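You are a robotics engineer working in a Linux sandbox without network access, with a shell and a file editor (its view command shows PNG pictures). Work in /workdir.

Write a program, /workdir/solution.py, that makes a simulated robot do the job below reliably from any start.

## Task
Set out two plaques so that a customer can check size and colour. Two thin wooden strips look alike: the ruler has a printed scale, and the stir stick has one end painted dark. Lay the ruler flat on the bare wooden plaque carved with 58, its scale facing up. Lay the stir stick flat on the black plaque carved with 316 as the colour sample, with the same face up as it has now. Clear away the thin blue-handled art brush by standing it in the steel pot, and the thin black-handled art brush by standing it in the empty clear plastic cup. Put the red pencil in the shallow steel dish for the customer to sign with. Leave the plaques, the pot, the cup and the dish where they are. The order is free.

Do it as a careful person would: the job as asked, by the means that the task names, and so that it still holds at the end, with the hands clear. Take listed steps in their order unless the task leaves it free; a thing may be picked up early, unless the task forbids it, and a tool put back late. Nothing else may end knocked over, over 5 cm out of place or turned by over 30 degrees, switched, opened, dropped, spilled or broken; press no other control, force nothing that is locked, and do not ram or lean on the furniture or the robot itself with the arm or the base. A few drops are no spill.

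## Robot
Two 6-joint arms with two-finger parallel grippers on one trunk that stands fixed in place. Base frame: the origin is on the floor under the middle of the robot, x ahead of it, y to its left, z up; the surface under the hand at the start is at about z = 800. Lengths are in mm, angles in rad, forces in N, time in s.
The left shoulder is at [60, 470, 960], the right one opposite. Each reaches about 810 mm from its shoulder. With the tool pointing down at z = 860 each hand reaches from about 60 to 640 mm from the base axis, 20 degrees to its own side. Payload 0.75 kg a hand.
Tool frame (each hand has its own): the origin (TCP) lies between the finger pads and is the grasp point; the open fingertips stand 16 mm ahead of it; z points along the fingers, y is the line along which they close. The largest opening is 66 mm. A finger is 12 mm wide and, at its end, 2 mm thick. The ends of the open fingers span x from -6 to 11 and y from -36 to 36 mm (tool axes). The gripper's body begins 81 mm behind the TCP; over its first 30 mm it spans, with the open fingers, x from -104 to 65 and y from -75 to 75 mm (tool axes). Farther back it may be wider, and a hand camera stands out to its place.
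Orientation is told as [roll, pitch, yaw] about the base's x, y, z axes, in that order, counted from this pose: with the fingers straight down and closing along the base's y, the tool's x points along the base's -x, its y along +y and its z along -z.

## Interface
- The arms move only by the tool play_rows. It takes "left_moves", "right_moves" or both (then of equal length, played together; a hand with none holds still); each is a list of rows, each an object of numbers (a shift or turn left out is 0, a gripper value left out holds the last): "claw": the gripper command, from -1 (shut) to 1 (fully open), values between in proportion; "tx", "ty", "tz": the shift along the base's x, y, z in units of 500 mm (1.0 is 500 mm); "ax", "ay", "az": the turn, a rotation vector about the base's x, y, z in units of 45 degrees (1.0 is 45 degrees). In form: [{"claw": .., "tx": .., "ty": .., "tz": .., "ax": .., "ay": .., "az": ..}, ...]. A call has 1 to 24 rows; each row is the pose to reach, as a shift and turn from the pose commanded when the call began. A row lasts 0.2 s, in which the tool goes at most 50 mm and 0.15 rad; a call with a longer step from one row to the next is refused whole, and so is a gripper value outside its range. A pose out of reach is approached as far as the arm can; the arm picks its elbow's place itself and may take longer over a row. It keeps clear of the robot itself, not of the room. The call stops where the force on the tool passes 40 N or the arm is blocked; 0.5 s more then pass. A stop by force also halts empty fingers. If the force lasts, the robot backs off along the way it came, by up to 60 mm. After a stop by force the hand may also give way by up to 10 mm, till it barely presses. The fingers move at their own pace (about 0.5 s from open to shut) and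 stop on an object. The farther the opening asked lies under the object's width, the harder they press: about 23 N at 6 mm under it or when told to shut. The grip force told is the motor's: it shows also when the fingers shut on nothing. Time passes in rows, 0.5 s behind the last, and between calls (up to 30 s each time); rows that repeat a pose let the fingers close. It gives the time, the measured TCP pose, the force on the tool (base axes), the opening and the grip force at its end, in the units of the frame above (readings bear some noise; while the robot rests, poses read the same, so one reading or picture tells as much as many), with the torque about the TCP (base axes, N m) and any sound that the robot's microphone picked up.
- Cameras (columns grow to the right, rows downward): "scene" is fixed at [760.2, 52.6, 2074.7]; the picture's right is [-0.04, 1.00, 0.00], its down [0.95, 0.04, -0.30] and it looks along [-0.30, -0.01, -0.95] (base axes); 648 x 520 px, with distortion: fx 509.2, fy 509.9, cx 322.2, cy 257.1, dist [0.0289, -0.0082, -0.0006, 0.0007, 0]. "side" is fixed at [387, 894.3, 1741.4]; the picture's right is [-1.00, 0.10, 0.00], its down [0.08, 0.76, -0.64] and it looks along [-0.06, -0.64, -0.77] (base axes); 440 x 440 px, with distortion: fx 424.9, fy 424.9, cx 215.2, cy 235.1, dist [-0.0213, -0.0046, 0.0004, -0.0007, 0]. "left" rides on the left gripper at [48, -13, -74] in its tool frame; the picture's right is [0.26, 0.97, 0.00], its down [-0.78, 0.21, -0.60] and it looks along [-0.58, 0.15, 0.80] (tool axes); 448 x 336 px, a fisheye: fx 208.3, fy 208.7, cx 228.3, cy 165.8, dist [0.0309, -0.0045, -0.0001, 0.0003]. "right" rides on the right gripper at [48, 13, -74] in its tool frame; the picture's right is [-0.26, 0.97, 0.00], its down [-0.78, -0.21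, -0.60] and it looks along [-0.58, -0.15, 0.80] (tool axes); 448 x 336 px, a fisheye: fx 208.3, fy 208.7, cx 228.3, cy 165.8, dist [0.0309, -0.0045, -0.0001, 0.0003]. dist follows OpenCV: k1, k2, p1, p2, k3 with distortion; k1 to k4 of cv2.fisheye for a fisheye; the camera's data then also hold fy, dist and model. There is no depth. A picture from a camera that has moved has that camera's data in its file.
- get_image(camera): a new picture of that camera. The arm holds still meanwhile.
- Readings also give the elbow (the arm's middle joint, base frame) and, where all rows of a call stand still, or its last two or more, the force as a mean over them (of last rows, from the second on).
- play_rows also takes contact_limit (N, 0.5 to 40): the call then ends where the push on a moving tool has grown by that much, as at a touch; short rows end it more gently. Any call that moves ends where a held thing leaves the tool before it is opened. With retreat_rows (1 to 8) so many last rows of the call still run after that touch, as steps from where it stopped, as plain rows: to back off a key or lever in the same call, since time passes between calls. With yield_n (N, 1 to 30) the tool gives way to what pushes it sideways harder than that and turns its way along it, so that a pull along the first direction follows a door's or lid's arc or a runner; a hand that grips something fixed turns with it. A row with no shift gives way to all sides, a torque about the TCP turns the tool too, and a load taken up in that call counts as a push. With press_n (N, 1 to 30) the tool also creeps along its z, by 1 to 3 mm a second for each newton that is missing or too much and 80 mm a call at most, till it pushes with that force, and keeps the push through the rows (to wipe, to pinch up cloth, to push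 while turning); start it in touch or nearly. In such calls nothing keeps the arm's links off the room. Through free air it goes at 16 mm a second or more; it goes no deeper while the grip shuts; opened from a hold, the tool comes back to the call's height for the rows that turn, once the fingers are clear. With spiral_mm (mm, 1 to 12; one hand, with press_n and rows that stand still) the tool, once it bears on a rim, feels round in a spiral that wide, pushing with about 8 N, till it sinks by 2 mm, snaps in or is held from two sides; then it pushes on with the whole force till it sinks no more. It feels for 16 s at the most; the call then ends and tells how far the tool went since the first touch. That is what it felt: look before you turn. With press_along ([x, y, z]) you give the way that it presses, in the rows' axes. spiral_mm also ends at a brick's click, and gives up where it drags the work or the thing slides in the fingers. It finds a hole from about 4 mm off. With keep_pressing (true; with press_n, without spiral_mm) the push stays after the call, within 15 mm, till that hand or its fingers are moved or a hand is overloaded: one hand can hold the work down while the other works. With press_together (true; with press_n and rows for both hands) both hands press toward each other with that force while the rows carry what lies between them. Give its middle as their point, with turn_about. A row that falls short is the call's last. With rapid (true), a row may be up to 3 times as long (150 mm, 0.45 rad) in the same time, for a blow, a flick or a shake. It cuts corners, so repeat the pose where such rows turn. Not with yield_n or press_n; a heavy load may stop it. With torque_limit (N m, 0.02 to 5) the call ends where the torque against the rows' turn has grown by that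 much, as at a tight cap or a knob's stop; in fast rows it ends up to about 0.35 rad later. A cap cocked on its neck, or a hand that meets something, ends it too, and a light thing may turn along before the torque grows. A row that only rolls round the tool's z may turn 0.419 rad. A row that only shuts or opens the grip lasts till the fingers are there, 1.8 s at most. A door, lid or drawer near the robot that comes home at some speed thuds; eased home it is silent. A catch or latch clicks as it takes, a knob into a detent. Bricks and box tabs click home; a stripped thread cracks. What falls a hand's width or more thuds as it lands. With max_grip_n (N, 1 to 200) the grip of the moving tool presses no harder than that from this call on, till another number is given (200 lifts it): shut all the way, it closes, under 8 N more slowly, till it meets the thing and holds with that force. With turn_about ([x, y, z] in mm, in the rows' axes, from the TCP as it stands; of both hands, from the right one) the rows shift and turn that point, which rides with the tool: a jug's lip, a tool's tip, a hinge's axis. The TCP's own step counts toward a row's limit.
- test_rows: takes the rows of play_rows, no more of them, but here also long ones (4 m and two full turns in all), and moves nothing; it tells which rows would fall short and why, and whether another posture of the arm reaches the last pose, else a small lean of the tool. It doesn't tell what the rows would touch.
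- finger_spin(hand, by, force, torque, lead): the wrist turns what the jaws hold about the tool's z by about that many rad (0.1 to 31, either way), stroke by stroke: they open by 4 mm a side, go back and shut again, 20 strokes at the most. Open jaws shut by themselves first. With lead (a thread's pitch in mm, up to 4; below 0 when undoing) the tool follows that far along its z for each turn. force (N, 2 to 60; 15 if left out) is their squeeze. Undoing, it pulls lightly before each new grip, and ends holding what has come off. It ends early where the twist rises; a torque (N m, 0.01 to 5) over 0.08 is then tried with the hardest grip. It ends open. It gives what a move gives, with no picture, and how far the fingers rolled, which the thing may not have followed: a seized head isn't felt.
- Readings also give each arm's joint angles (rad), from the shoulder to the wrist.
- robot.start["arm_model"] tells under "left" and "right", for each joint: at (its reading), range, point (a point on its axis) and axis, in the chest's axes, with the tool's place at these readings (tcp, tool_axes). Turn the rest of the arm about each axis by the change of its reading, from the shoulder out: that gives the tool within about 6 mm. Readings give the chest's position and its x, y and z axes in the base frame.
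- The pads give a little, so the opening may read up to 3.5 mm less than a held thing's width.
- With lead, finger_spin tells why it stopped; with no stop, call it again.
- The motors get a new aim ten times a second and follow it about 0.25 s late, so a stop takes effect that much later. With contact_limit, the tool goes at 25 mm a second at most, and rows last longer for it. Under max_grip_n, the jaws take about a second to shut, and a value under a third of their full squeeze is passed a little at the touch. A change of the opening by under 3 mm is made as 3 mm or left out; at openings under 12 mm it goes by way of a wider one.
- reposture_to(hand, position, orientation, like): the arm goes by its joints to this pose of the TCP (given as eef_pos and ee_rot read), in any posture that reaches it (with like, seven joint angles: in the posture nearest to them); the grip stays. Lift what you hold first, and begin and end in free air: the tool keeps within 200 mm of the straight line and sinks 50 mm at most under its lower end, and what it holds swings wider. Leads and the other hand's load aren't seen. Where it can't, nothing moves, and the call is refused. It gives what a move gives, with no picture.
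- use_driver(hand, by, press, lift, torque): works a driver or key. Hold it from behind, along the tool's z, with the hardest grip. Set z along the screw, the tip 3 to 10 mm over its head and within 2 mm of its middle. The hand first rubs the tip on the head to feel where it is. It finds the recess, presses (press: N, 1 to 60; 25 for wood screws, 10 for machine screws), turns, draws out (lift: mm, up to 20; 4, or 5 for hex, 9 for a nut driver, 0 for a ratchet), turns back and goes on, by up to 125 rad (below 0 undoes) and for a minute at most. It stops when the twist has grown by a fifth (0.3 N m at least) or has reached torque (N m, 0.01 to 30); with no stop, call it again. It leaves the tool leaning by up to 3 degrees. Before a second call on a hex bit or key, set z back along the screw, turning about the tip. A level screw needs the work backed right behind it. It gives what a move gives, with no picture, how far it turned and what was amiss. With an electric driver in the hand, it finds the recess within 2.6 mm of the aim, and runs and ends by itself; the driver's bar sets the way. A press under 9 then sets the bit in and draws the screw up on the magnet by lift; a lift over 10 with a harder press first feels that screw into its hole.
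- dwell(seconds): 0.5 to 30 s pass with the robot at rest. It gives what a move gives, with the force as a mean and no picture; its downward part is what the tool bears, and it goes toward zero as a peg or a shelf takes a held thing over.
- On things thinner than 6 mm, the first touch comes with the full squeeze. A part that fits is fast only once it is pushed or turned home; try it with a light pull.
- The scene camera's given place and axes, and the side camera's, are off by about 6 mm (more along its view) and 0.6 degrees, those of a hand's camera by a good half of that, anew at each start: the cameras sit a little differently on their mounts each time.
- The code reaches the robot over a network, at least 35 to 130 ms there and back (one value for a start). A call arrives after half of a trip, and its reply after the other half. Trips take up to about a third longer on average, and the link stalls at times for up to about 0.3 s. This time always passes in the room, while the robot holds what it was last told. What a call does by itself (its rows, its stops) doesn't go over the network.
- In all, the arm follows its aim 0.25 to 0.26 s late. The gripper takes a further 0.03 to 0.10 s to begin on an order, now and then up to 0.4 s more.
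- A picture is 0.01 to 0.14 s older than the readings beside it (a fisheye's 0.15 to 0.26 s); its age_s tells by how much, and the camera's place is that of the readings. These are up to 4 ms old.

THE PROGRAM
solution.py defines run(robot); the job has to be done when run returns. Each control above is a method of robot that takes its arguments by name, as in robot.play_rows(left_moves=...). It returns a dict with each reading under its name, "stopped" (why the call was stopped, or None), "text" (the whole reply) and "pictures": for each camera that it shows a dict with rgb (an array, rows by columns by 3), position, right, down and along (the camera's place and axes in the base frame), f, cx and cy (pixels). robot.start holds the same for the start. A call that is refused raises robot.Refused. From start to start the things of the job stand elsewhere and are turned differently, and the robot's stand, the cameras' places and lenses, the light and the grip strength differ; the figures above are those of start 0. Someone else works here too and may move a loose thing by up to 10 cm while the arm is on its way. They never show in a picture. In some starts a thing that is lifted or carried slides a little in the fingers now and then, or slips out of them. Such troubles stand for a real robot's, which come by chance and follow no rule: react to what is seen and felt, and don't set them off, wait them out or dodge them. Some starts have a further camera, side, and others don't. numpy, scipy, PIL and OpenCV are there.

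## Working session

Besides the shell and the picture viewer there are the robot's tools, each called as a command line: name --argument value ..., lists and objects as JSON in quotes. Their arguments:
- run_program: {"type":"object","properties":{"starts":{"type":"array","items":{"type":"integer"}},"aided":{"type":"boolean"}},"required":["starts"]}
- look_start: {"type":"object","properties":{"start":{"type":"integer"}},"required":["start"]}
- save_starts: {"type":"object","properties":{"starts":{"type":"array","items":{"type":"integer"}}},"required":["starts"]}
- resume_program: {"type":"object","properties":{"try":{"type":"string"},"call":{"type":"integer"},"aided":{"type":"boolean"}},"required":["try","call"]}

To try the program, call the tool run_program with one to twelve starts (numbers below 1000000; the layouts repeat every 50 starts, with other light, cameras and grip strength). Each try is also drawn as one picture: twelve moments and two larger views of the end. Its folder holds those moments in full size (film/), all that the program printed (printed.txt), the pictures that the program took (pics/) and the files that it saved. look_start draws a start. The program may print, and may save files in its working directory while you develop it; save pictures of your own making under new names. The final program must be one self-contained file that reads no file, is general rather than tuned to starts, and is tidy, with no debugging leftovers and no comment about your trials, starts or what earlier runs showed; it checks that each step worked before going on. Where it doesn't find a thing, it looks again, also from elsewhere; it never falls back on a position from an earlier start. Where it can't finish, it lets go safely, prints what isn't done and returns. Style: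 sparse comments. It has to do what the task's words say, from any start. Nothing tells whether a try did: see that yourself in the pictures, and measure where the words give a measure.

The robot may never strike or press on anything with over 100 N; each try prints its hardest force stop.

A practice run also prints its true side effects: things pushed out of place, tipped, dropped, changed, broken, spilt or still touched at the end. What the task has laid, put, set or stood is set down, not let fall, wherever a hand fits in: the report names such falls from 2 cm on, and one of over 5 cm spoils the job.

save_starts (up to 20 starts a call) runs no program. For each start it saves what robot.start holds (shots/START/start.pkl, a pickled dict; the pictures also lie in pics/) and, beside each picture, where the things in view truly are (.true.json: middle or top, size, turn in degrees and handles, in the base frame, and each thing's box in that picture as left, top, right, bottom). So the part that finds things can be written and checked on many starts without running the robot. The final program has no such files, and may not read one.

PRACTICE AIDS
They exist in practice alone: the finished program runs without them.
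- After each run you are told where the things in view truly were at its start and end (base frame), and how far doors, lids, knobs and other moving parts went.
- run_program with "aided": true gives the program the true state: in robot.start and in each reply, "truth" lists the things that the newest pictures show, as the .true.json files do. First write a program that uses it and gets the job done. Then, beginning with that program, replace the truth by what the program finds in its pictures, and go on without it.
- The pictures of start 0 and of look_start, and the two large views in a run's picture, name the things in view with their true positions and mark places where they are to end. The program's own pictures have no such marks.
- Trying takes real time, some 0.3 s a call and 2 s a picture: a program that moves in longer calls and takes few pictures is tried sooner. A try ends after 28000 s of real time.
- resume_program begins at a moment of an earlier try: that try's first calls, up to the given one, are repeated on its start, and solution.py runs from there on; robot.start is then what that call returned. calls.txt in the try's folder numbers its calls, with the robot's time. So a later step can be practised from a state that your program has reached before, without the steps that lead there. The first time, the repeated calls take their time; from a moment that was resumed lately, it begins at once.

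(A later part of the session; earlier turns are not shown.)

```bash
cd /workdir; ls; wc -l src/*.py; cat src/e_plan.py
```

```text
dev
pics
runs
shots
solution.py
src
start0
view
  234 src/a_geometry.py
  232 src/b_things.py
  196 src/c_search.py
  352 src/d_world.py
  281 src/e_plan.py
  104 src/f_arm.py
  292 src/g_job.py
 1691 total
# ---------------------------------------------------------------- choosing grasps, places and ways

HOVER = 100.0
PARKED = {hand: Pose([105, -225 * side, 1100], rot_z(1.39 * side) @ DOWN) for hand, side in SIDE.items()}


class Setback(Exception):
    """A step did not work out, so the table has to be looked over again."""


@dataclasses.dataclass
class Plan:
    """grasp: the tool in the thing's frame; goal: the thing in the target's frame; entry: from there to the way in."""

    cost: float
    hand: str
    thing: Thing
    target: Thing
    grasp: Pose
    goal: Pose
    entry: np.ndarray
    drag: bool = False


def jaw_gap(thing):
    return thing.width + (16 if isinstance(thing, Slab) else 19)


def is_deep(target):
    return isinstance(target, Vessel) and target.height > target.rim


def table_spot(pose):
    spot = Thing("table")
    spot.pose = pose
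    return spot


def cheapest(plans):
    return min(filter(None, plans), key=lambda plan: plan.cost, default=None)


def grasps(thing, target):
    """Tool poses in the thing's frame, with the fingertips on the ground, and what each costs."""
    pitches = np.radians([-30, -20, -10, 0, 10, 20, 30])
    if isinstance(thing, Slab):
        spot, pitch, turn = combinations(np.arange(-120, 121, 15), pitches * 0.75, (0, np.pi))
        cost = (spot / 25) ** 2 + (pitch / 0.1) ** 2
    elif is_deep(target):
        spot, pitch, turn = combinations((5, 15, 25, 35, 47), pitches, (0, np.pi))
        cost = ((spot - 15) / 8) ** 2 + (pitch / 0.3) ** 2 + 4 * (turn == 0)
    else:
        spot, pitch, turn = combinations(np.arange(-50, 51, 12.5), pitches, (0, np.pi))
        cost = ((spot + 15 * np.cos(turn)) / 22) ** 2 + (pitch / 0.25) ** 2
    R = rot_z(turn) @ rot_y(pitch) @ DOWN
    return Pose(vectors(spot, 0, 4.9 * np.abs(np.sin(pitch))) - R @ FINGERTIP, R), cost


def goals(thing, target):
    """Poses in the target's frame at which to let the thing go, the ways in and what each costs."""
    if isinstance(target, Slab):
        along, across, tilt, turn = combinations((-20, 0, 20), np.arange(-30, 31, 10), np.radians(np.arange(-21, 22, 7)), (0, np.pi))
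        poses = Pose(vectors(along, across, target.height + 2.5 + (thing.width / 2 + 7) * np.abs(np.sin(tilt))), rot_x(tilt) @ rot_z(turn))
        return poses, vectors(0 * along, 0, 35), (along / 25) ** 2 + (across / 16) ** 2 + (tilt / 0.2) ** 2
    if not isinstance(target, Vessel):
        return Pose([[0, 0, 2]], np.eye(3)), vectors(0, 0, [35]), np.zeros(1)
    headings = np.linspace(0, 2 * np.pi, 24, endpoint=False)
    if is_deep(target):
        heading, turn = combinations(headings, [0])
        foot, depth = np.array([13 - target.foot, 0, 12]), target.height - 12
        slope = np.arctan2(depth, target.foot + target.rim - 30)
        entry = rot_z(heading) @ np.array([-0.7 * foot[0], 0, depth + 30])
    else:
        heading, turn = combinations(headings, (0, np.pi))
        foot = np.array([22 - target.foot, 0, 12])
        slope = np.arctan2(target.height - 3, target.foot + target.rim - 24)
        entry = vectors(0 * heading, 0, target.height + 15)
    leaning = Pose(rot_z(heading) @ foot, rot_z(heading) @ rot_y(-slope))
    return leaning @ Pose(vectors(thing.length / 2, 0 * turn, -thing.height / 2), rot_z(turn)), entry, 0 * heading


def between(start, end, step):
    """Poses along the straight line, without the first."""
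    twist = start.twist_to(end)
    count = int(norm(twist[:3]) / step) + 1
    return [start.twisted(twist * share) for share in np.arange(1, count + 1) / count]


def stack(poses):
    return Pose(np.stack([pose.p for pose in poses]), np.stack([pose.R for pose in poses]))


def sweep(hand, stops, shift, turn):
    """Joint angles from stop to stop, in steps that move the tool by no more than shift and turn."""
    steps = []
    for start, end in zip(stops, stops[1:]):
        tools = tool_at(hand, np.linspace(start, end, 13))
        turns = np.arccos(np.clip((dots(tools.R[1:], tools.R[:-1]).sum(-1) - 1) / 2, -1, 1))
        count = int(12 * max(norm(np.diff(tools.p, axis=0)).max() / shift, turns.max() / turn)) + 1
        steps += list(np.linspace(start, end, count + 1)[1:])
    return np.array(steps)


def raised(hand, tool, height):
    """The pose lifted to that height, drawn in and tilted as far as the arm's reach and joints ask."""
    wrist = tool.p + (height - tool.p[2]) * UP - HAND * tool.R[:, 2] - shoulder(hand)
    excess = max(0, norm(wrist[:2]) - np.sqrt(max(580 ** 2 - wrist[2] ** 2, 0)))
    joints = joints_for(hand, Pose(np.r_[tool.p[:2] - excess * unit(wrist[:2]), height], tool.R))
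    return tool_at(hand, np.minimum(joints, HIGHEST + 0.03))


def crowding(gap):
    return np.where(gap > 2.5, (np.maximum(16 - gap, 0) / 4) ** 2, np.inf)


class Planner:
    def __init__(self, world):
        self.world = world
        self.setbacks = collections.Counter()
        self.rng = np.random.default_rng(0)

    def gaps(self, points, ignore=()):
        """How far each point is from the things and from the robot's platform."""
        gaps = np.hypot(np.maximum(points[..., 0] - 175, 0), np.maximum(points[..., 2] - 835, 0))
        for thing in self.world.known():
            if thing not in ignore and not isinstance(thing, Border):
                gaps = np.minimum(gaps, thing.distance(points))
        return gaps

    def clearance(self, hand, joints, opening, thing=None, grip=None, touching=None):
        """The narrowest gap in each posture. The fingertips and their load may meet the table and what is in touching."""
        middles, radii = arm_balls(hand, joints, opening)
        big = radii > 10
        fine, fine_radii, bulk = middles[..., ~big, :], radii[~big], middles[..., big, :]
        if grip:
            load, load_radii = thing.balls()
            fine = np.concatenate([fine, (tool_at(hand, joints) @ grip).place(load)], -2)
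            fine_radii = np.r_[fine_radii, load_radii]
        fine_gaps = self.gaps(fine, (thing, touching))
        if touching is None:
            fine_gaps = np.minimum(fine_gaps, fine[..., 2] - TABLE)
        idle, idle_radii = self.world.arm(other(hand))
        bulk_gaps = np.minimum.reduce([
            self.gaps(bulk, [thing]), bulk[..., 2] - TABLE,
            np.hypot(np.maximum(norm(bulk[..., :2] - shoulder(hand)[:2]) - 65, 0), np.maximum(bulk[..., 2] - 990, 0)),
            (norm(bulk[..., None, :] - idle[idle_radii > 22]) - idle_radii[idle_radii > 22]).min(-1) - 15])
        return np.minimum((fine_gaps - fine_radii).min(-1), (bulk_gaps - radii[big]).min(-1) - 3)

    def bed(self, thing):
        """The plaque on which a thing lies flat, or else the thing itself."""
        plaques = [under for under in self.world.known() if getattr(under, "jagged", 0) and thing.pose.R[2, 2] > 0.995
                   and thing.pose.p[2] > TABLE + under.height - 3 and under.distance(thing.pose.p) < 10]
        return plaques[0] if plaques else thing

    def descent_cost(self, hand, thing, tools, opening):
        steps = tools[:, None].shifted(np.outer([0, 12, 30, 60, HOVER], UP))
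        joints = joints_for(hand, steps)
        gap = self.clearance(hand, joints, opening, thing, touching=self.bed(thing)).min(-1)
        tips = tools.place(FINGERTIP + np.outer([-0.5, 0.5], [0, opening, 0]))[..., 2].min(-1)
        possible = np.isfinite(strain(joints[:, 3])) & (tips > TABLE - 2)
        return crowding(gap) + strain(joints[:, 0]) + np.where(possible, 0, np.inf)

    def delivery_cost(self, hand, thing, target, tool, grip, entry):
        way_in = joints_for(hand, tool.shifted(np.outer(np.linspace(0, 1, 6), entry)))
        way_out = joints_for(hand, tool.shifted(np.outer([0, -25, -50], tool.R[:, 2])))
        gap = min(self.clearance(hand, way_in, thing.width, thing, grip, target).min(),
                  self.clearance(hand, way_out, jaw_gap(thing) + 10, thing, touching=target).min())
        return crowding(gap - 4) + 0.3 * strain(way_in).max() + 0.1 * strain(way_out).max()

    def deliveries(self, hand, thing, target, holds, costs):
        """The cheapest plan that takes one of these grasps on to the target."""
        poses, entries, goal_costs = goals(thing, target)
        tools = (target.pose @ poses)[None] @ holds[:, None]
        joints = joints_for(hand, tools)
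        swing = np.abs(joints - joints_for(hand, thing.pose @ holds)[:, None])[..., 3:].sum(-1)
        total = costs[:, None] + goal_costs + strain(joints) + 0.25 * swing
        best = None
        for index in np.argsort(total, axis=None)[:500]:
            i, j = np.unravel_index(index, total.shape)
            if total[i, j] >= (best.cost if best else np.inf):
                break
            cost = total[i, j] + self.delivery_cost(hand, thing, target, tools[i, j], holds[i].inverse(), target.pose.R @ entries[j])
            if cost < (best.cost if best else np.inf):
                best = Plan(cost, hand, thing, target, holds[i], poses[j], entries[j])
        return best

    def direct(self, thing, target):
        holds, costs = grasps(thing, target)
        costs += self.rng.uniform(0, 3, len(costs)) * max(self.setbacks[thing] - 1, 0)
        plans = []
        for hand in SIDE:
            usable = np.flatnonzero(np.isfinite(strain(joints_for(hand, thing.pose @ holds))))
            if len(usable):
                total = costs[usable] + self.descent_cost(hand, thing, thing.pose @ holds[usable], jaw_gap(thing))
                plans.append(self.deliveries(hand, thing, target, holds[usable], total))
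        return cheapest(plans)

    def onward(self, hand, target):
        """The plan for a thing that is already in the hand."""
        return self.deliveries(hand, self.world.held[hand], target, stack([self.world.grip(hand).inverse()]), np.zeros(1))

    def free_spots(self, thing, top):
        """Empty places on the table for the thing, each as a target, with the room around it."""
        x, y, yaw = combinations(np.arange(260, 521, 30), np.arange(-560, 561, 30), np.radians(np.arange(0, 360, 30)))
        poses = Pose(vectors(x, y, TABLE), rot_z(yaw))
        points = poses.place(thing.balls()[0][::2])
        room = np.minimum(self.gaps(points, [thing]), top.room(thing)[top.cell(points)]).min(-1)
        return poses[room > 14], room[room > 14]

    def direct_from(self, pose, thing, target):
        start, thing.pose = thing.pose, pose
        plan = self.direct(thing, target)
        thing.pose = start
        return plan

    def relay(self, thing, target, top):
        """The first leg of the cheapest way to the target by way of a free spot on the table."""
        poses, room = self.free_spots(thing, top)
        holds, costs = grasps(thing, target)
        nearest = min(SIDE, key=lambda hand: norm(shoulder(hand) - target.pose.p))
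        first = min(SIDE, key=lambda hand: norm(shoulder(hand) - thing.pose.p))
        easiest = np.argsort(costs)[:4]
        rough = (strain(joints_for(nearest, poses[:, None] @ holds[easiest])) + costs[easiest]).min(-1)
        rough += (np.maximum(norm(poses.p - shoulder(first)) - 540, 0) / 25) ** 2 + (np.maximum(50 - room, 0) / 12) ** 2
        best = None
        for index in np.argsort(rough + norm(poses.p - thing.pose.p) / 300)[:25]:
            leg = self.direct(thing, table_spot(poses[index]))
            rest = leg and self.direct_from(poses[index], thing, target)
            if rest:
                leg.cost += rest.cost + (max(50 - room[index], 0) / 12) ** 2 + 10
                best = cheapest([best, leg])
                if best.cost < 20:
                    break
        return best

    def drag(self, thing, target):
        """The plan that pulls a strip clear with the shut fingertips, where there is no room to grip it."""
        start, plans = Pose([*thing.pose.p[:2], TABLE], rot_z(thing.pose.yaw)), []
        turn, pitch = combinations((0, np.pi), (-0.2, 0, 0.2))
        R = start.R @ rot_z(turn) @ rot_y(pitch) @ DOWN
        tools = Pose(thing.pose.place(thing.height * UP) - R @ FINGERTIP, R)
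        costs = {hand: self.descent_cost(hand, thing, tools, 0) + (pitch / 0.1) ** 2 for hand in SIDE}
        hand = min(SIDE, key=lambda hand: costs[hand].min())
        for x, y in combinations((-45, 0, 45), (-40, -22, 0, 22, 40)).T:
            end = start @ Pose([x, y, 0], np.eye(3))
            gaps = [self.gaps(pose.place(thing.balls()[0]), [thing]).min() for pose in [start] + between(start, end, 10)]
            rest = min(gaps) > min(gaps[0] - 1, 4) and end.p[0] > 265 and self.direct_from(end, thing, target)
            if rest and np.isfinite(costs[hand].min()):
                press = thing.pose.inverse() @ tools[costs[hand].argmin()]
                cost = costs[hand].min() + rest.cost + np.hypot(x, y) / 15 + 25
                plans.append(Plan(cost, hand, thing, target, press, end, end.p - start.p, drag=True))
        return cheapest(plans)

    def plan(self, thing, target, top):
        plan = self.direct(thing, target)
        if not plan or plan.cost > 18:
            plan = cheapest([plan, self.relay(thing, target, top)])
        if not plan and isinstance(thing, Slab):
            plan = self.drag(thing, target)
        return plan

    def route(self, hand, end, opening):
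        """Tool poses that lead to the end through free air, as low as is safe."""
        world = self.world
        start, thing = world.tool(hand), world.held[hand]
        best, lowest = None, np.inf
        for rise in (None, 0, 25, 55, 90, 130, 180, 240, 300):
            stops = [end]
            if rise is not None:
                up, over = (raised(hand, pose, max(start.p[2], end.p[2]) + rise) for pose in (start, end))
                stops = between(start, up, 40) + [over] + between(over, end, 40)
            joints = sweep(hand, joints_for(hand, stack([start] + stops)), 14, 0.08)
            gaps = self.clearance(hand, joints, opening, thing, thing and world.grip(hand))
            cost = ((np.maximum(28 - gaps, 0) / 10) ** 4).sum() / 4 + (rise or 0) / 25 + 0.3 * (rise is not None)
            if cost < lowest and gaps.min() > min(3, gaps[0] - 2, gaps[-1] - 2) and joints[:, 4].min() > 0.15:
                best, lowest = stops, cost
        if best is None:
            raise Setback("no free way")
        return best
```

```bash
cd /workdir; cat src/a_geometry.py src/f_arm.py
```

```text
"""Lays the ruler and the stir stick on their plaques, stands the brushes and puts the pencil in the dish.

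The scene camera finds the things. The hand cameras follow their edges, which also tells where the
hands truly are, and every grasp and release is steered by that. Lengths in mm, angles in rad.
"""
import collections
import contextlib
import copy
import dataclasses
import functools
import itertools

import cv2
import numpy as np
from scipy import ndimage, optimize
from scipy.spatial.transform import Rotation

TABLE = 800.0
UP = np.array([0.0, 0.0, 1.0])
DOWN = np.diag([-1.0, 1.0, -1.0])
SIDE = {"left": -1, "right": 1}


# ---------------------------------------------------------------- geometry

def rot(vector):
    return Rotation.from_rotvec(vector).as_matrix()


def turn_of(matrix):
    return Rotation.from_matrix(np.array(matrix)).as_rotvec()


def rot_about(axis, angle):
    i, j = (axis + 1) % 3, (axis + 2) % 3
    R = np.zeros(np.shape(angle) + (3, 3))
    R[..., axis, axis] = 1
    R[..., i, i] = R[..., j, j] = np.cos(angle)
    R[..., j, i], R[..., i, j] = np.sin(angle), -np.sin(angle)
    return R


rot_x, rot_y, rot_z = (functools.partial(rot_about, axis) for axis in range(3))


def norm(vector):
    return np.linalg.norm(vector, axis=-1)


def unit(vector):
    return vector / np.maximum(norm(vector), 1e-9)[..., None]


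def dots(a, b):
    return (a * b).sum(-1)


def ramp(value, low, high):
    return np.clip((value - float(low)) / float(high - low), 0, 1)


def vectors(*parts):
    return np.stack(np.broadcast_arrays(*parts), -1).astype(float)


def combinations(*choices):
    return np.array(list(itertools.product(*choices)), float).T


class Pose:
    """A place and three axes, the columns of R; or an array of such poses."""

    def __init__(self, p, R):
        self.p = np.asarray(p, float)
        self.R = np.broadcast_to(R, self.p.shape + (3,))

    def __getitem__(self, index):
        return Pose(self.p[index], self.R[index])

    def __matmul__(self, inner):
        return Pose(self.p + dots(self.R, inner.p[..., None, :]), self.R @ inner.R)

    @property
    def yaw(self):
        return np.arctan2(self.R[..., 1, 0], self.R[..., 0, 0])

    def inverse(self):
        back = np.swapaxes(self.R, -1, -2)
        return Pose(-dots(back, self.p[..., None, :]), back)

    def place(self, points):
        return np.asarray(points) @ np.swapaxes(self.R, -1, -2) + (self.p if self.p.ndim == 1 else self.p[..., None, :])

    def local(self, points):
        return (np.asarray(points) - self.p) @ self.R

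    def shifted(self, shift):
        return Pose(self.p + shift, self.R)

    def twisted(self, twist):
        return Pose(self.p + twist[:3], rot(twist[3:]) @ self.R)

    def twist_to(self, end):
        return np.r_[end.p - self.p, turn_of(end.R @ self.R.T)]


class View:
    """A picture with its lens and the camera's pose."""

    def __init__(self, picture):
        self.rgb = picture["rgb"].astype(np.float32)
        self.pose = Pose(picture["position"], Rotation.from_matrix(
            np.column_stack([picture["right"], picture["down"], picture["along"]])).as_matrix())
        self.focal = np.array([picture["f"], picture.get("fy", picture["f"])])
        self.middle = np.array([picture["cx"], picture["cy"]])
        self.dist = np.r_[picture.get("dist", []), np.zeros(5)]
        self.fisheye = picture.get("model") == "fisheye"

    def at(self, pose):
        view = copy.copy(self)
        view.pose = pose
        return view

    def project(self, points):
        x, y, z = np.moveaxis(self.pose.local(points), -1, 0)
        k = self.dist
        if self.fisheye:
            r = np.maximum(np.hypot(x, y), 1e-9)
            angle = np.minimum(np.arctan2(r, z), 1.7)
            scale = angle * np.polyval([k[3], k[2], k[1], k[0], 1], angle ** 2) / r
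            u, v = x * scale, y * scale
        else:
            a, b = (np.clip(c / np.maximum(z, 1), -1.5, 1.5) for c in (x, y))
            r2 = a * a + b * b
            scale = np.polyval([k[4], k[1], k[0], 1], r2)
            u = a * scale + 2 * k[2] * a * b + k[3] * (r2 + 2 * a * a)
            v = b * scale + k[2] * (r2 + 2 * b * b) + 2 * k[3] * a * b
        return np.stack([u, v], -1) * self.focal + self.middle

    def shows(self, pixels, margin=4):
        size = np.array(self.rgb.shape[1::-1])
        inside = ((pixels > margin) & (pixels < size - 1 - margin)).all(-1)
        if self.fisheye:
            inside &= np.linalg.norm(pixels - self.middle, axis=-1) < size[0] / 2 - margin
        return inside

    def colours(self, pixels):
        flat = pixels.reshape(len(pixels), -1, 2).astype(np.float32)
        colours = cv2.remap(self.rgb, flat[..., 0], flat[..., 1], cv2.INTER_LINEAR, borderMode=cv2.BORDER_REPLICATE)
        return colours.reshape(*pixels.shape[:-1], 3)

    def changes(self, earlier, points):
        """From 0 to 1, how much each point looks unlike it did in an earlier picture of the same camera."""
        difference = copy.copy(self)
        difference.rgb = cv2.GaussianBlur(self.rgb - earlier.rgb, (0, 0), 0.8)
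        grain = np.median(norm(difference.rgb))
        return ramp(norm(difference.colours(self.project(points))), 2 * grain + 4, 3 * grain + 9)


# ---------------------------------------------------------------- the arms' kinematics and shape

UPPER_ARM, FOREARM, HAND, BEND = 305.9, 300.0, 199.7, 0.1974
LOWEST, HIGHEST = np.array([[-2.0, -1.5, 0.62, -2.0, 0.4, -2.8], [2.0, 1.12, 2.95, 2.0, 2.08, 2.8]])
JOINT_ENDS = np.array([[-3.0, -1.75, 0.1, -3.0, -1.75, -3.0], [3.0, 1.19, 3.05, 3.0, 2.15, 3.0]])
FINGERTIP = np.array([3.7, 0, 16.3])


def other(hand):
    return "left" if hand == "right" else "right"


def shoulder(hand):
    return np.array([60.0, -470.0 * SIDE[hand], 960.0])


def skeleton(hand, joints):
    """The elbow, the wrist and the tool's pose."""
    q, side = np.moveaxis(joints, -1, 0), SIDE[hand]
    fore = rot_z(side * q[0]) @ rot_y(q[1] + q[2])
    elbow = shoulder(hand) + UPPER_ARM * (rot_z(side * q[0]) @ rot_y(q[1] + BEND))[..., 2]
    wrist = elbow + FOREARM * fore[..., 2]
    R = fore @ rot_z(side * q[3]) @ rot_y(q[4]) @ rot_z(side * q[5])
    return elbow, wrist, Pose(wrist + HAND * R[..., 2], R)


def tool_at(hand, joints):
    return skeleton(hand, joints)[2]


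def joints_for(hand, tool):
    """The joint angles for a tool pose; the arm is stretched out toward one that is too far."""
    wrist, side = tool.p - HAND * tool.R[..., 2] - shoulder(hand), SIDE[hand]
    bend = np.arccos(np.clip((dots(wrist, wrist) - UPPER_ARM ** 2 - FOREARM ** 2) / (2 * UPPER_ARM * FOREARM), -1, 1))
    lean = np.arctan2(norm(wrist[..., :2]), wrist[..., 2]) - np.arctan2(FOREARM * np.sin(bend), UPPER_ARM + FOREARM * np.cos(bend))
    heading = np.arctan2(wrist[..., 1], wrist[..., 0])
    M = rot_y(-lean - bend) @ rot_z(-heading) @ tool.R
    return vectors(side * heading, lean - BEND, bend + BEND, side * np.arctan2(M[..., 1, 2], M[..., 0, 2]),
                   np.arccos(np.clip(M[..., 2, 2], -1, 1)), side * np.arctan2(M[..., 2, 1], -M[..., 2, 0]))


def strain(joints):
    """What a posture costs; infinite outside the range in which the arm works well."""
    elbow, twist, wrist, roll = np.moveaxis(joints, -1, 0)[2:]
    beyond = np.maximum([(1.15 - elbow) / 0.25, (0.85 - elbow) / 0.05, np.abs(twist) / 1.5,
                         (0.8 - wrist) / 0.25, (np.abs(roll) - 2.4) / 0.3], 0)
    return np.where(((joints > LOWEST) & (joints < HIGHEST)).all(-1), (beyond ** 2).sum(0), np.inf)


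def gripper_balls(opening):
    """Balls (x, y, z, radius) that cover the gripper, in the tool frame."""
    finger = np.array([[0, 1.4, 15, 1.4], [3.7, 1.4, 15, 1.4], [7.4, 1.4, 15, 1.4], [-1, 3, 8, 3], [7, 3, 8, 3],
                       [-2.5, 5, -2, 5], [7, 5, -2, 5], [-4, 8, -15, 8], [7, 8, -15, 8], [-5, 14, -32, 14],
                       [8, 14, -32, 14], [-8, 20, -58, 21], [8, 20, -58, 21], [8, 38, -58, 20]]) + [0, opening / 2, 0, 0]
    body = [[0, y, -100, 27] for y in (-54, -27, 0, 27, 54)] + [
        [45, -14, -88, 24], [45, 14, -88, 24], [42, 0, -122, 28], [-50, 0, -116, 30], [-80, -10, -106, 28],
        [-80, 10, -106, 28], [0, 0, -130, 42], [0, 0, -165, 42]]
    return np.vstack([finger, finger * [1, -1, 1, 1], body])


def arm_balls(hand, joints, opening):
    """The middles and radii of balls that cover the gripper and the forearm."""
    elbow, wrist, tool = skeleton(hand, joints)
    balls = gripper_balls(opening)
    fore = wrist[..., None, :] + np.linspace(0, 1, 9)[:, None] * (elbow - wrist)[..., None, :]
    return np.concatenate([tool.place(balls[:, :3]), fore], -2), np.r_[balls[:, 3], [42] * 9]


def first_hit(eye, rays, middles, radii):
    """How far each ray runs before it meets one of the balls."""
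    along = rays @ (middles - eye).T
    hit = (dots(middles - eye, middles - eye) - along ** 2 < radii ** 2) & (along > 0)
    return np.where(hit, along, np.inf).min(1)


# ---------------------------------------------------------------- moving an arm

LIGHT_PUSH, BARE_TOUCH = 4, 1
ROW_UNITS = np.repeat([500, np.pi / 4], 3)


def read_pose(reply, hand):
    return Pose(reply[f"{hand}_eef_pos"], Rotation.from_euler("xyz", reply[f"{hand}_ee_rot"]).as_matrix() @ DOWN)


class Arm:
    """Takes the tool to true poses, making up for the joints' offsets, sag and friction."""

    def __init__(self, robot, world, hand):
        self.robot, self.world, self.hand = robot, world, hand
        self.way = np.zeros(6)
        self.read(robot.start)

    def read(self, reply):
        self.squeezing = reply[f"{self.hand}_grip_force"] > 5
        self.world.openings[self.hand] = reply[f"{self.hand}_opening"]
        self.world.moved(self.hand, read_pose(reply, self.hand))

    @property
    def tool(self):
        return self.world.tool(self.hand)

    @property
    def opening(self):
        return self.world.openings[self.hand]

    def command_for(self, joints):
        """Each joint trails its command the way it last went, and the shoulder gives under the arm's weight."""
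        load = norm((skeleton(self.hand, joints)[1] - shoulder(self.hand))[:2]) / 400
        friction = np.array([0.16, 0.35 + 0.65 * load, 0.36, 0.13, 0.16, 0.16])
        return joints + np.radians(self.way * friction - [0, 1.4 * load, 0, 0, 0, 0])

    def play(self, commands, opening=None, push=0):
        """Plays joint angles as rows; the first stands for the pose commanded so far."""
        options = {"press_n": push, "press_along": [0, 0, -1]} if push else {}
        tools = tool_at(self.hand, np.array(commands))
        for first in range(0, len(commands) - 1, 24):
            twists = [tools[first].twist_to(tool) / ROW_UNITS for tool in tools[first + 1:first + 25]]
            rows = [dict(zip(("tx", "ty", "tz", "ax", "ay", "az"), twist.tolist())) for twist in twists]
            if opening is not None:
                rows[0]["claw"] = float(np.clip(opening / 33 - 1, -1, 1))
            try:
                reply = self.robot.play_rows(**{f"{self.hand}_moves": rows}, **options)
            except self.robot.Refused as refusal:
                raise Setback(f"the {self.hand} arm refused a move: {refusal}") from refusal
            self.read(reply)
            stopped = reply["stopped"] or ("a pose was out of reach" if "out of reach" in reply["text"] else "")
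            thing = self.world.held[self.hand]
            if thing and (self.opening < 0.45 * thing.width or "left the tool" in stopped):
                self.world.held[self.hand] = None
                raise Setback(f"the {thing.name} slipped out of the fingers")
            if stopped:
                raise Setback(f"the {self.hand} arm did not finish a move ({stopped})")

    def follow(self, poses, step=20, opening=None, push=0):
        joints = self.world.joints(self.hand)
        stops = [self.command_for(joints)]
        for pose in poses:
            aim = np.clip(self.world.reading_for(self.hand, pose), *JOINT_ENDS)
            self.way = np.where(np.abs(aim - joints) > 0.003, np.sign(aim - joints), self.way)
            stops.append(self.command_for(aim))
            joints = aim
        self.play([stops[0], *sweep(self.hand, stops, step, step / 330), stops[-1]], opening, push)

    def stay(self, rows, opening=None, push=0):
        self.play([self.world.joints(self.hand)] * (rows + 1), opening, push)

    def slide(self, pose, step=20):
        self.follow(between(self.tool, pose, 30), step)

    def is_at(self, pose, tolerance):
        twist = self.tool.twist_to(pose)
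        return (norm(twist[:2]) < tolerance and abs(twist[2]) < 1.5 * tolerance and norm(twist[3:]) < tolerance / 110)

    def settle(self, pose, tolerance, tries=5):
        for _ in range(tries):
            if not self.is_at(pose, tolerance):
                self.slide(pose)

    def touch(self, pose):
        """Goes down to the pose and feels on until the fingertips bear lightly."""
        self.follow([pose.shifted(1.5 * UP)], step=6)
        for _ in range(4):
            before = self.tool.p[2]
            self.stay(4, push=LIGHT_PUSH)
            if before - self.tool.p[2] < 1:
                break

    def set_opening(self, opening, push=0):
        self.stay(3, opening, push)

    def grip(self):
        """Shuts the jaws; the fingertips may catch on the table on the way, which halts them."""
        for _ in range(3):
            with contextlib.suppress(Setback):
                return self.set_opening(0, BARE_TOUCH)
        raise Setback(f"the {self.hand} fingers do not shut")
```

```bash
cd /workdir; cat src/g_job.py
```

```text
# ---------------------------------------------------------------- the job

TARGETS = {"ruler": "bare plaque", "stir stick": "black plaque", "pencil": "dish", "blue brush": "pot", "black brush": "cup"}
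LOOKOUTS = [(hand, Pose([x, -y * side, 1090], DOWN)) for x, y in ((280, 400), (330, 150)) for hand, side in SIDE.items()]
MOST_SETBACKS, MOST_ROUNDS = 7, 40


class Job:
    def __init__(self, robot):
        self.robot = robot
        views = {hand: View(robot.start["pictures"][hand]) for hand in SIDE}
        self.world = World({hand: read_pose(robot.start, hand).inverse() @ view.pose for hand, view in views.items()})
        self.things = self.world.things
        self.targets = {self.things[name]: self.things[target] for name, target in TARGETS.items()}
        self.arms = {hand: Arm(robot, self.world, hand) for hand in SIDE}
        self.planner = Planner(self.world)
        self.top = None
        self.last_seen, self.taken_at = {}, {}
        self.practised, self.in_place, self.handled, self.sought = set(), set(), set(), set()
        for hand, view in views.items():
            self.world.align(hand, view)

    # ------------------------------------------------------------ looking

    def picture(self, camera):
        view = View(self.robot.get_image(camera=camera)["pictures"][camera])
        if camera in SIDE:
            self.world.moved(camera, view.pose @ self.world.mounts[camera].inverse())
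        return view

    def look(self, camera):
        return self.world.look(camera, self.picture(camera))

    def find(self, things, camera, view, top, shown, least=0.35):
        """Searches a picture for the things and checks their outlines; those that aren't there lose their pose."""
        found = top.long_things([thing for thing in things if not isinstance(thing, Vessel)], shown)
        found.update({thing.name: top.vessel(thing, shown) for thing in things if isinstance(thing, Vessel)})
        for thing in things:
            score, *place = found[thing.name]
            thing.pose, thing.settled = None, False
            if score > least:
                self.world.put(thing, place, self.world.seat(thing, place) if thing in self.handled else FLAT)
        seen = self.world.look(camera, view) if things else None
        for thing in things:
            needed = 0.75 if camera in SIDE else 0.45 if found[thing.name][0] < 0.7 else 0.2
            if seen[thing.name].refutes(needed, 8):
                thing.pose = None

    def trace(self, thing, view):
        """Tells from what has changed since a thing was last seen whether it is in its place now, or where else."""
        target, now, laid, share = self.targets[thing], self.top.view, thing.settled, 0
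        earlier, footprint = self.last_seen[thing]
        if target.pose:
            poses = target.pose @ target.resting_poses(thing)
            inner, outer = (now.changes(earlier, poses.place(thing.balls()[0][4:] * [1, width, 1])).mean(-1)
                            for width in (0.6, 1.4))
            share, resting = inner.max(), poses[(inner + outer).argmax()]
        if share < 0.6 or not laid or thing not in self.in_place:
            shown = np.maximum(now.changes(earlier, self.top.points(TABLE + 3)), footprint)
            self.find([thing], "scene", view, self.top, shown, 0.8 if laid and share >= 0.6 else 0.35)
        if share < 0.6 or thing.pose and not thing.settled and not target.holds(thing):
            self.in_place.discard(thing)
            return
        self.in_place.add(thing)
        if laid or isinstance(thing, Rod) or self.planner.setbacks[thing] > 3:
            thing.pose, thing.settled = resting, True
        else:
            # A strip that fell onto its plaque is taken up again and laid down properly.
            self.world.put(thing, [*resting.p[:2], resting.yaw], Pose(resting.p * UP, np.eye(3)))

    def survey(self):
        """Brings what is known of every thing up to date, with the arms out of the scene camera's way."""
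        self.park()
        world, view = self.world, self.picture("scene")
        seen = world.look("scene", view)
        self.top = TopView(world.true_view("scene", view))
        astray = [thing for thing in [*self.targets.values(), *self.targets]
                  if not is_there(seen, thing, 0.7 if thing in self.targets else 0.45)]
        for axis, name in enumerate(("near edge", "side edge")):
            border = None if self.things[name].pose else self.top.border(axis)
            if border:
                world.put(self.things[name], border[0])
                self.things[name].length = border[1]
        self.find([thing for thing in astray if thing not in self.last_seen], "scene", view, self.top, self.top.seen)
        for thing in astray:
            if thing in self.last_seen:
                self.trace(thing, view)
        for thing in self.targets:
            if thing.pose and not thing.settled and thing.seat.p[2] < TABLE + 1:
                self.last_seen[thing] = view, thing.distance(self.top.points(TABLE + 3)) < 28
        if set(self.lost()) - self.sought:
            self.look_around()
        self.sought = set(self.lost())

    def lost(self):
        return [thing for thing in [*self.targets.values(), *self.targets] if not thing.pose]

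    def find_from(self, hand, view, things):
        """Searches the table below a hand's camera, leaving out what other things cover."""
        top = TopView(self.world.true_view(hand, view))
        points, eye = top.points(TABLE).reshape(-1, 3), top.view.pose.p
        rays = unit(points - eye)
        shown = self.world.sight(hand, top.view)(points) & (rays[:, 2] < -0.55)
        for known in self.world.known():
            if known not in things:
                shown[shown] = np.isinf(known.crossing(eye, rays[shown]))
        self.find(things, hand, view, top, ndimage.binary_erosion(shown.reshape(top.seen.shape), iterations=2), 0.5)

    def look_around(self):
        for hand, lookout in LOOKOUTS:
            if self.lost():
                self.travel(self.arms[hand], lookout, 66)
                view = self.picture(hand)
                self.world.look(hand, view)
                self.find_from(hand, view, self.lost())
                self.park()

    def confirm(self, hand, thing):
        view = self.picture(hand)
        state = self.world.state()
        self.world.loosen(thing.name, [2, 2, 0.005])
        if not is_there(self.world.look(hand, view), thing, 0.6):
            self.world.restore(state)
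            if self.planner.setbacks[thing] and self.arms[hand].tool.p[2] > TABLE + HOVER / 2:
                self.find_from(hand, view, [thing])
            raise Setback(f"the {thing.name} is not where it was")

    def check_delivery(self, hand, target):
        thing, seen = self.world.held[hand], self.look(hand)
        if target in self.targets.values():
            slid = isinstance(thing, Rod) and seen[thing.name, "ends"].refutes(0.25, 3)
            if slid or seen[thing.name].refutes(0.5, 6) or self.world.swing(hand) > 0.2:
                raise Setback(f"the {thing.name} has shifted in the fingers")
            if seen[target.name].refutes(0.35, 15) or self.look("scene")[target.name].refutes(0.35, 6):
                raise Setback(f"the {target.name} is not where it was")

    # ------------------------------------------------------------ moving

    def travel(self, arm, pose, opening=None):
        stops = self.planner.route(arm.hand, pose, max(arm.opening, opening or 0))
        arm.follow(stops, 28 if self.world.held[arm.hand] else 42, opening)

    def park(self):
        for hand, arm in self.arms.items():
            if not arm.is_at(PARKED[hand], 30) and not self.world.held[hand]:
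                self.travel(arm, PARKED[hand], 66)

    def approach(self, plan, opening):
        """Comes down on a thing step by step, looking at it on the way, until the fingertips touch."""
        arm, thing = self.arms[plan.hand], plan.thing

        def above(height):
            return (thing.pose @ plan.grasp).shifted(height * UP)

        if plan.hand not in self.practised:
            self.travel(arm, raised(plan.hand, above(0), TABLE + 220), jaw_gap(thing))
            self.confirm(plan.hand, thing)
            self.practised.add(plan.hand)
        self.travel(arm, raised(plan.hand, above(0), above(HOVER).p[2]), opening)
        self.confirm(plan.hand, thing)
        arm.settle(above(35), 4)
        for _ in range(3):
            arm.settle(above(11), 1.3)
            self.confirm(plan.hand, thing)
            if arm.is_at(above(11), 2.2):
                break
        self.handled.add(thing)
        self.in_place.discard(thing)
        arm.touch(above(0))

    def drag(self, plan):
        arm = self.arms[plan.hand]
        self.approach(plan, 0)
        arm.follow(between(arm.tool, arm.tool.shifted(plan.entry), 10), step=4, push=LIGHT_PUSH)
        arm.slide(arm.tool.shifted(45 * UP), 10)

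    def pick(self, plan):
        arm, thing = self.arms[plan.hand], plan.thing
        self.approach(plan, jaw_gap(thing))
        arm.grip()
        if not 0.45 * thing.width < arm.opening < thing.width + 4:
            raise Setback(f"the fingers did not get hold of the {thing.name}")
        self.world.loosen(self.planner.bed(thing).name, [6, 6, 0.02])
        self.world.take(plan.hand, thing)
        self.taken_at[plan.hand] = arm.tool
        arm.slide(arm.tool.shifted(35 * UP), 10)
        self.look(plan.hand)

    def deliver(self, plan):
        hand, thing, target = plan.hand, plan.thing, plan.target
        arm, world = self.arms[hand], self.world

        def on_way(share):
            return target.pose @ plan.goal.shifted(share * plan.entry) @ world.grip(hand).inverse()

        self.travel(arm, on_way(1))
        self.check_delivery(hand, target)
        if isinstance(target, Vessel):
            arm.settle(on_way(1), 3)
            arm.settle(on_way(0.4), 3)
            self.check_delivery(hand, target)
            arm.settle(on_way(0.12), 2, tries=3)
            arm.settle(on_way(0), 2.5, tries=2)
        else:
            arm.settle(on_way(0.4), 3)
            arm.settle(on_way(0), 1.5, tries=3)
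        thing.settled = target in self.targets.values()
        self.let_go(arm)

    def let_go(self, arm):
        thing, self.world.held[arm.hand] = self.world.held[arm.hand], None
        if not thing.settled:
            place = [*thing.pose.p[:2], thing.pose.yaw]
            self.world.put(thing, place, self.world.seat(thing, place))
        arm.set_opening(thing.width + (11 if isinstance(thing, Slab) else 20))
        arm.slide(arm.tool.shifted(-50 * arm.tool.R[:, 2]), 12)

    def put_back(self):
        """Lays what a hand still holds down where it was taken from, by a high way, as it may dangle."""
        for hand, arm in self.arms.items():
            if self.world.held[hand]:
                place = self.taken_at[hand]
                for pose in (raised(hand, arm.tool, TABLE + 290), raised(hand, place, TABLE + 290), place.shifted(35 * UP)):
                    self.travel(arm, pose)
                arm.settle(place.shifted(14 * UP), 3)
                arm.settle(place.shifted(2.5 * UP), 1.5, tries=3)
                self.let_go(arm)

    def back_off(self):
        """After a setback: frees the fingers of whatever they have caught, and lifts the hands."""
        for hand, arm in self.arms.items():
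            if arm.tool.p[2] < TABLE + 250:
                if not self.world.held[hand] and arm.opening > 2:
                    arm.set_opening(arm.opening + 10 * arm.squeezing)
                arm.slide(raised(hand, arm.tool, arm.tool.p[2] + 60), 10)

    # ------------------------------------------------------------ deciding

    def next_plan(self):
        planner = self.planner
        waiting = [thing for thing, target in self.targets.items()
                   if thing.pose and target.pose and not thing.settled and planner.setbacks[thing] < MOST_SETBACKS]
        plans = []
        for thing in sorted(waiting, key=lambda thing: planner.setbacks[thing] // 3):
            plans.append(planner.plan(thing, self.targets[thing], self.top))
            if plans[-1] and plans[-1].cost < 22:
                break
        return cheapest(plans)

    def carry_out(self, plan):
        if plan.drag:
            return self.drag(plan)
        self.pick(plan)
        onward = self.planner.onward(plan.hand, plan.target)
        if not onward:
            raise Setback(f"the {plan.thing.name} cannot be taken on as it lies in the fingers")
        self.deliver(onward)

    def work(self):
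        for _ in range(MOST_ROUNDS):
            plan = None
            try:
                self.put_back()
                self.survey()
                plan = self.next_plan()
                if not plan:
                    break
                self.carry_out(plan)
            except (Setback, np.linalg.LinAlgError) as setback:
                print(f"Trying again: {setback}.")
                self.planner.setbacks[plan and plan.thing] += 1
                with contextlib.suppress(Setback):
                    self.back_off()

    def wind_up(self):
        for step in (self.put_back, self.back_off, self.park):
            with contextlib.suppress(Setback):
                step()


def is_there(seen, thing, share):
    outline, ends = seen[thing.name], seen[thing.name, "ends"]
    return outline.confirms(share - 0.15 * ends.confirms(0.8, 3), 8) and not ends.refutes(0.25, 3)


def run(robot):
    job = Job(robot)
    job.work()
    job.wind_up()
    for thing, target in job.targets.items():
        if thing not in job.in_place:
            print(f"Not done: the {thing.name} is not in its place at the {target.name}.")
```

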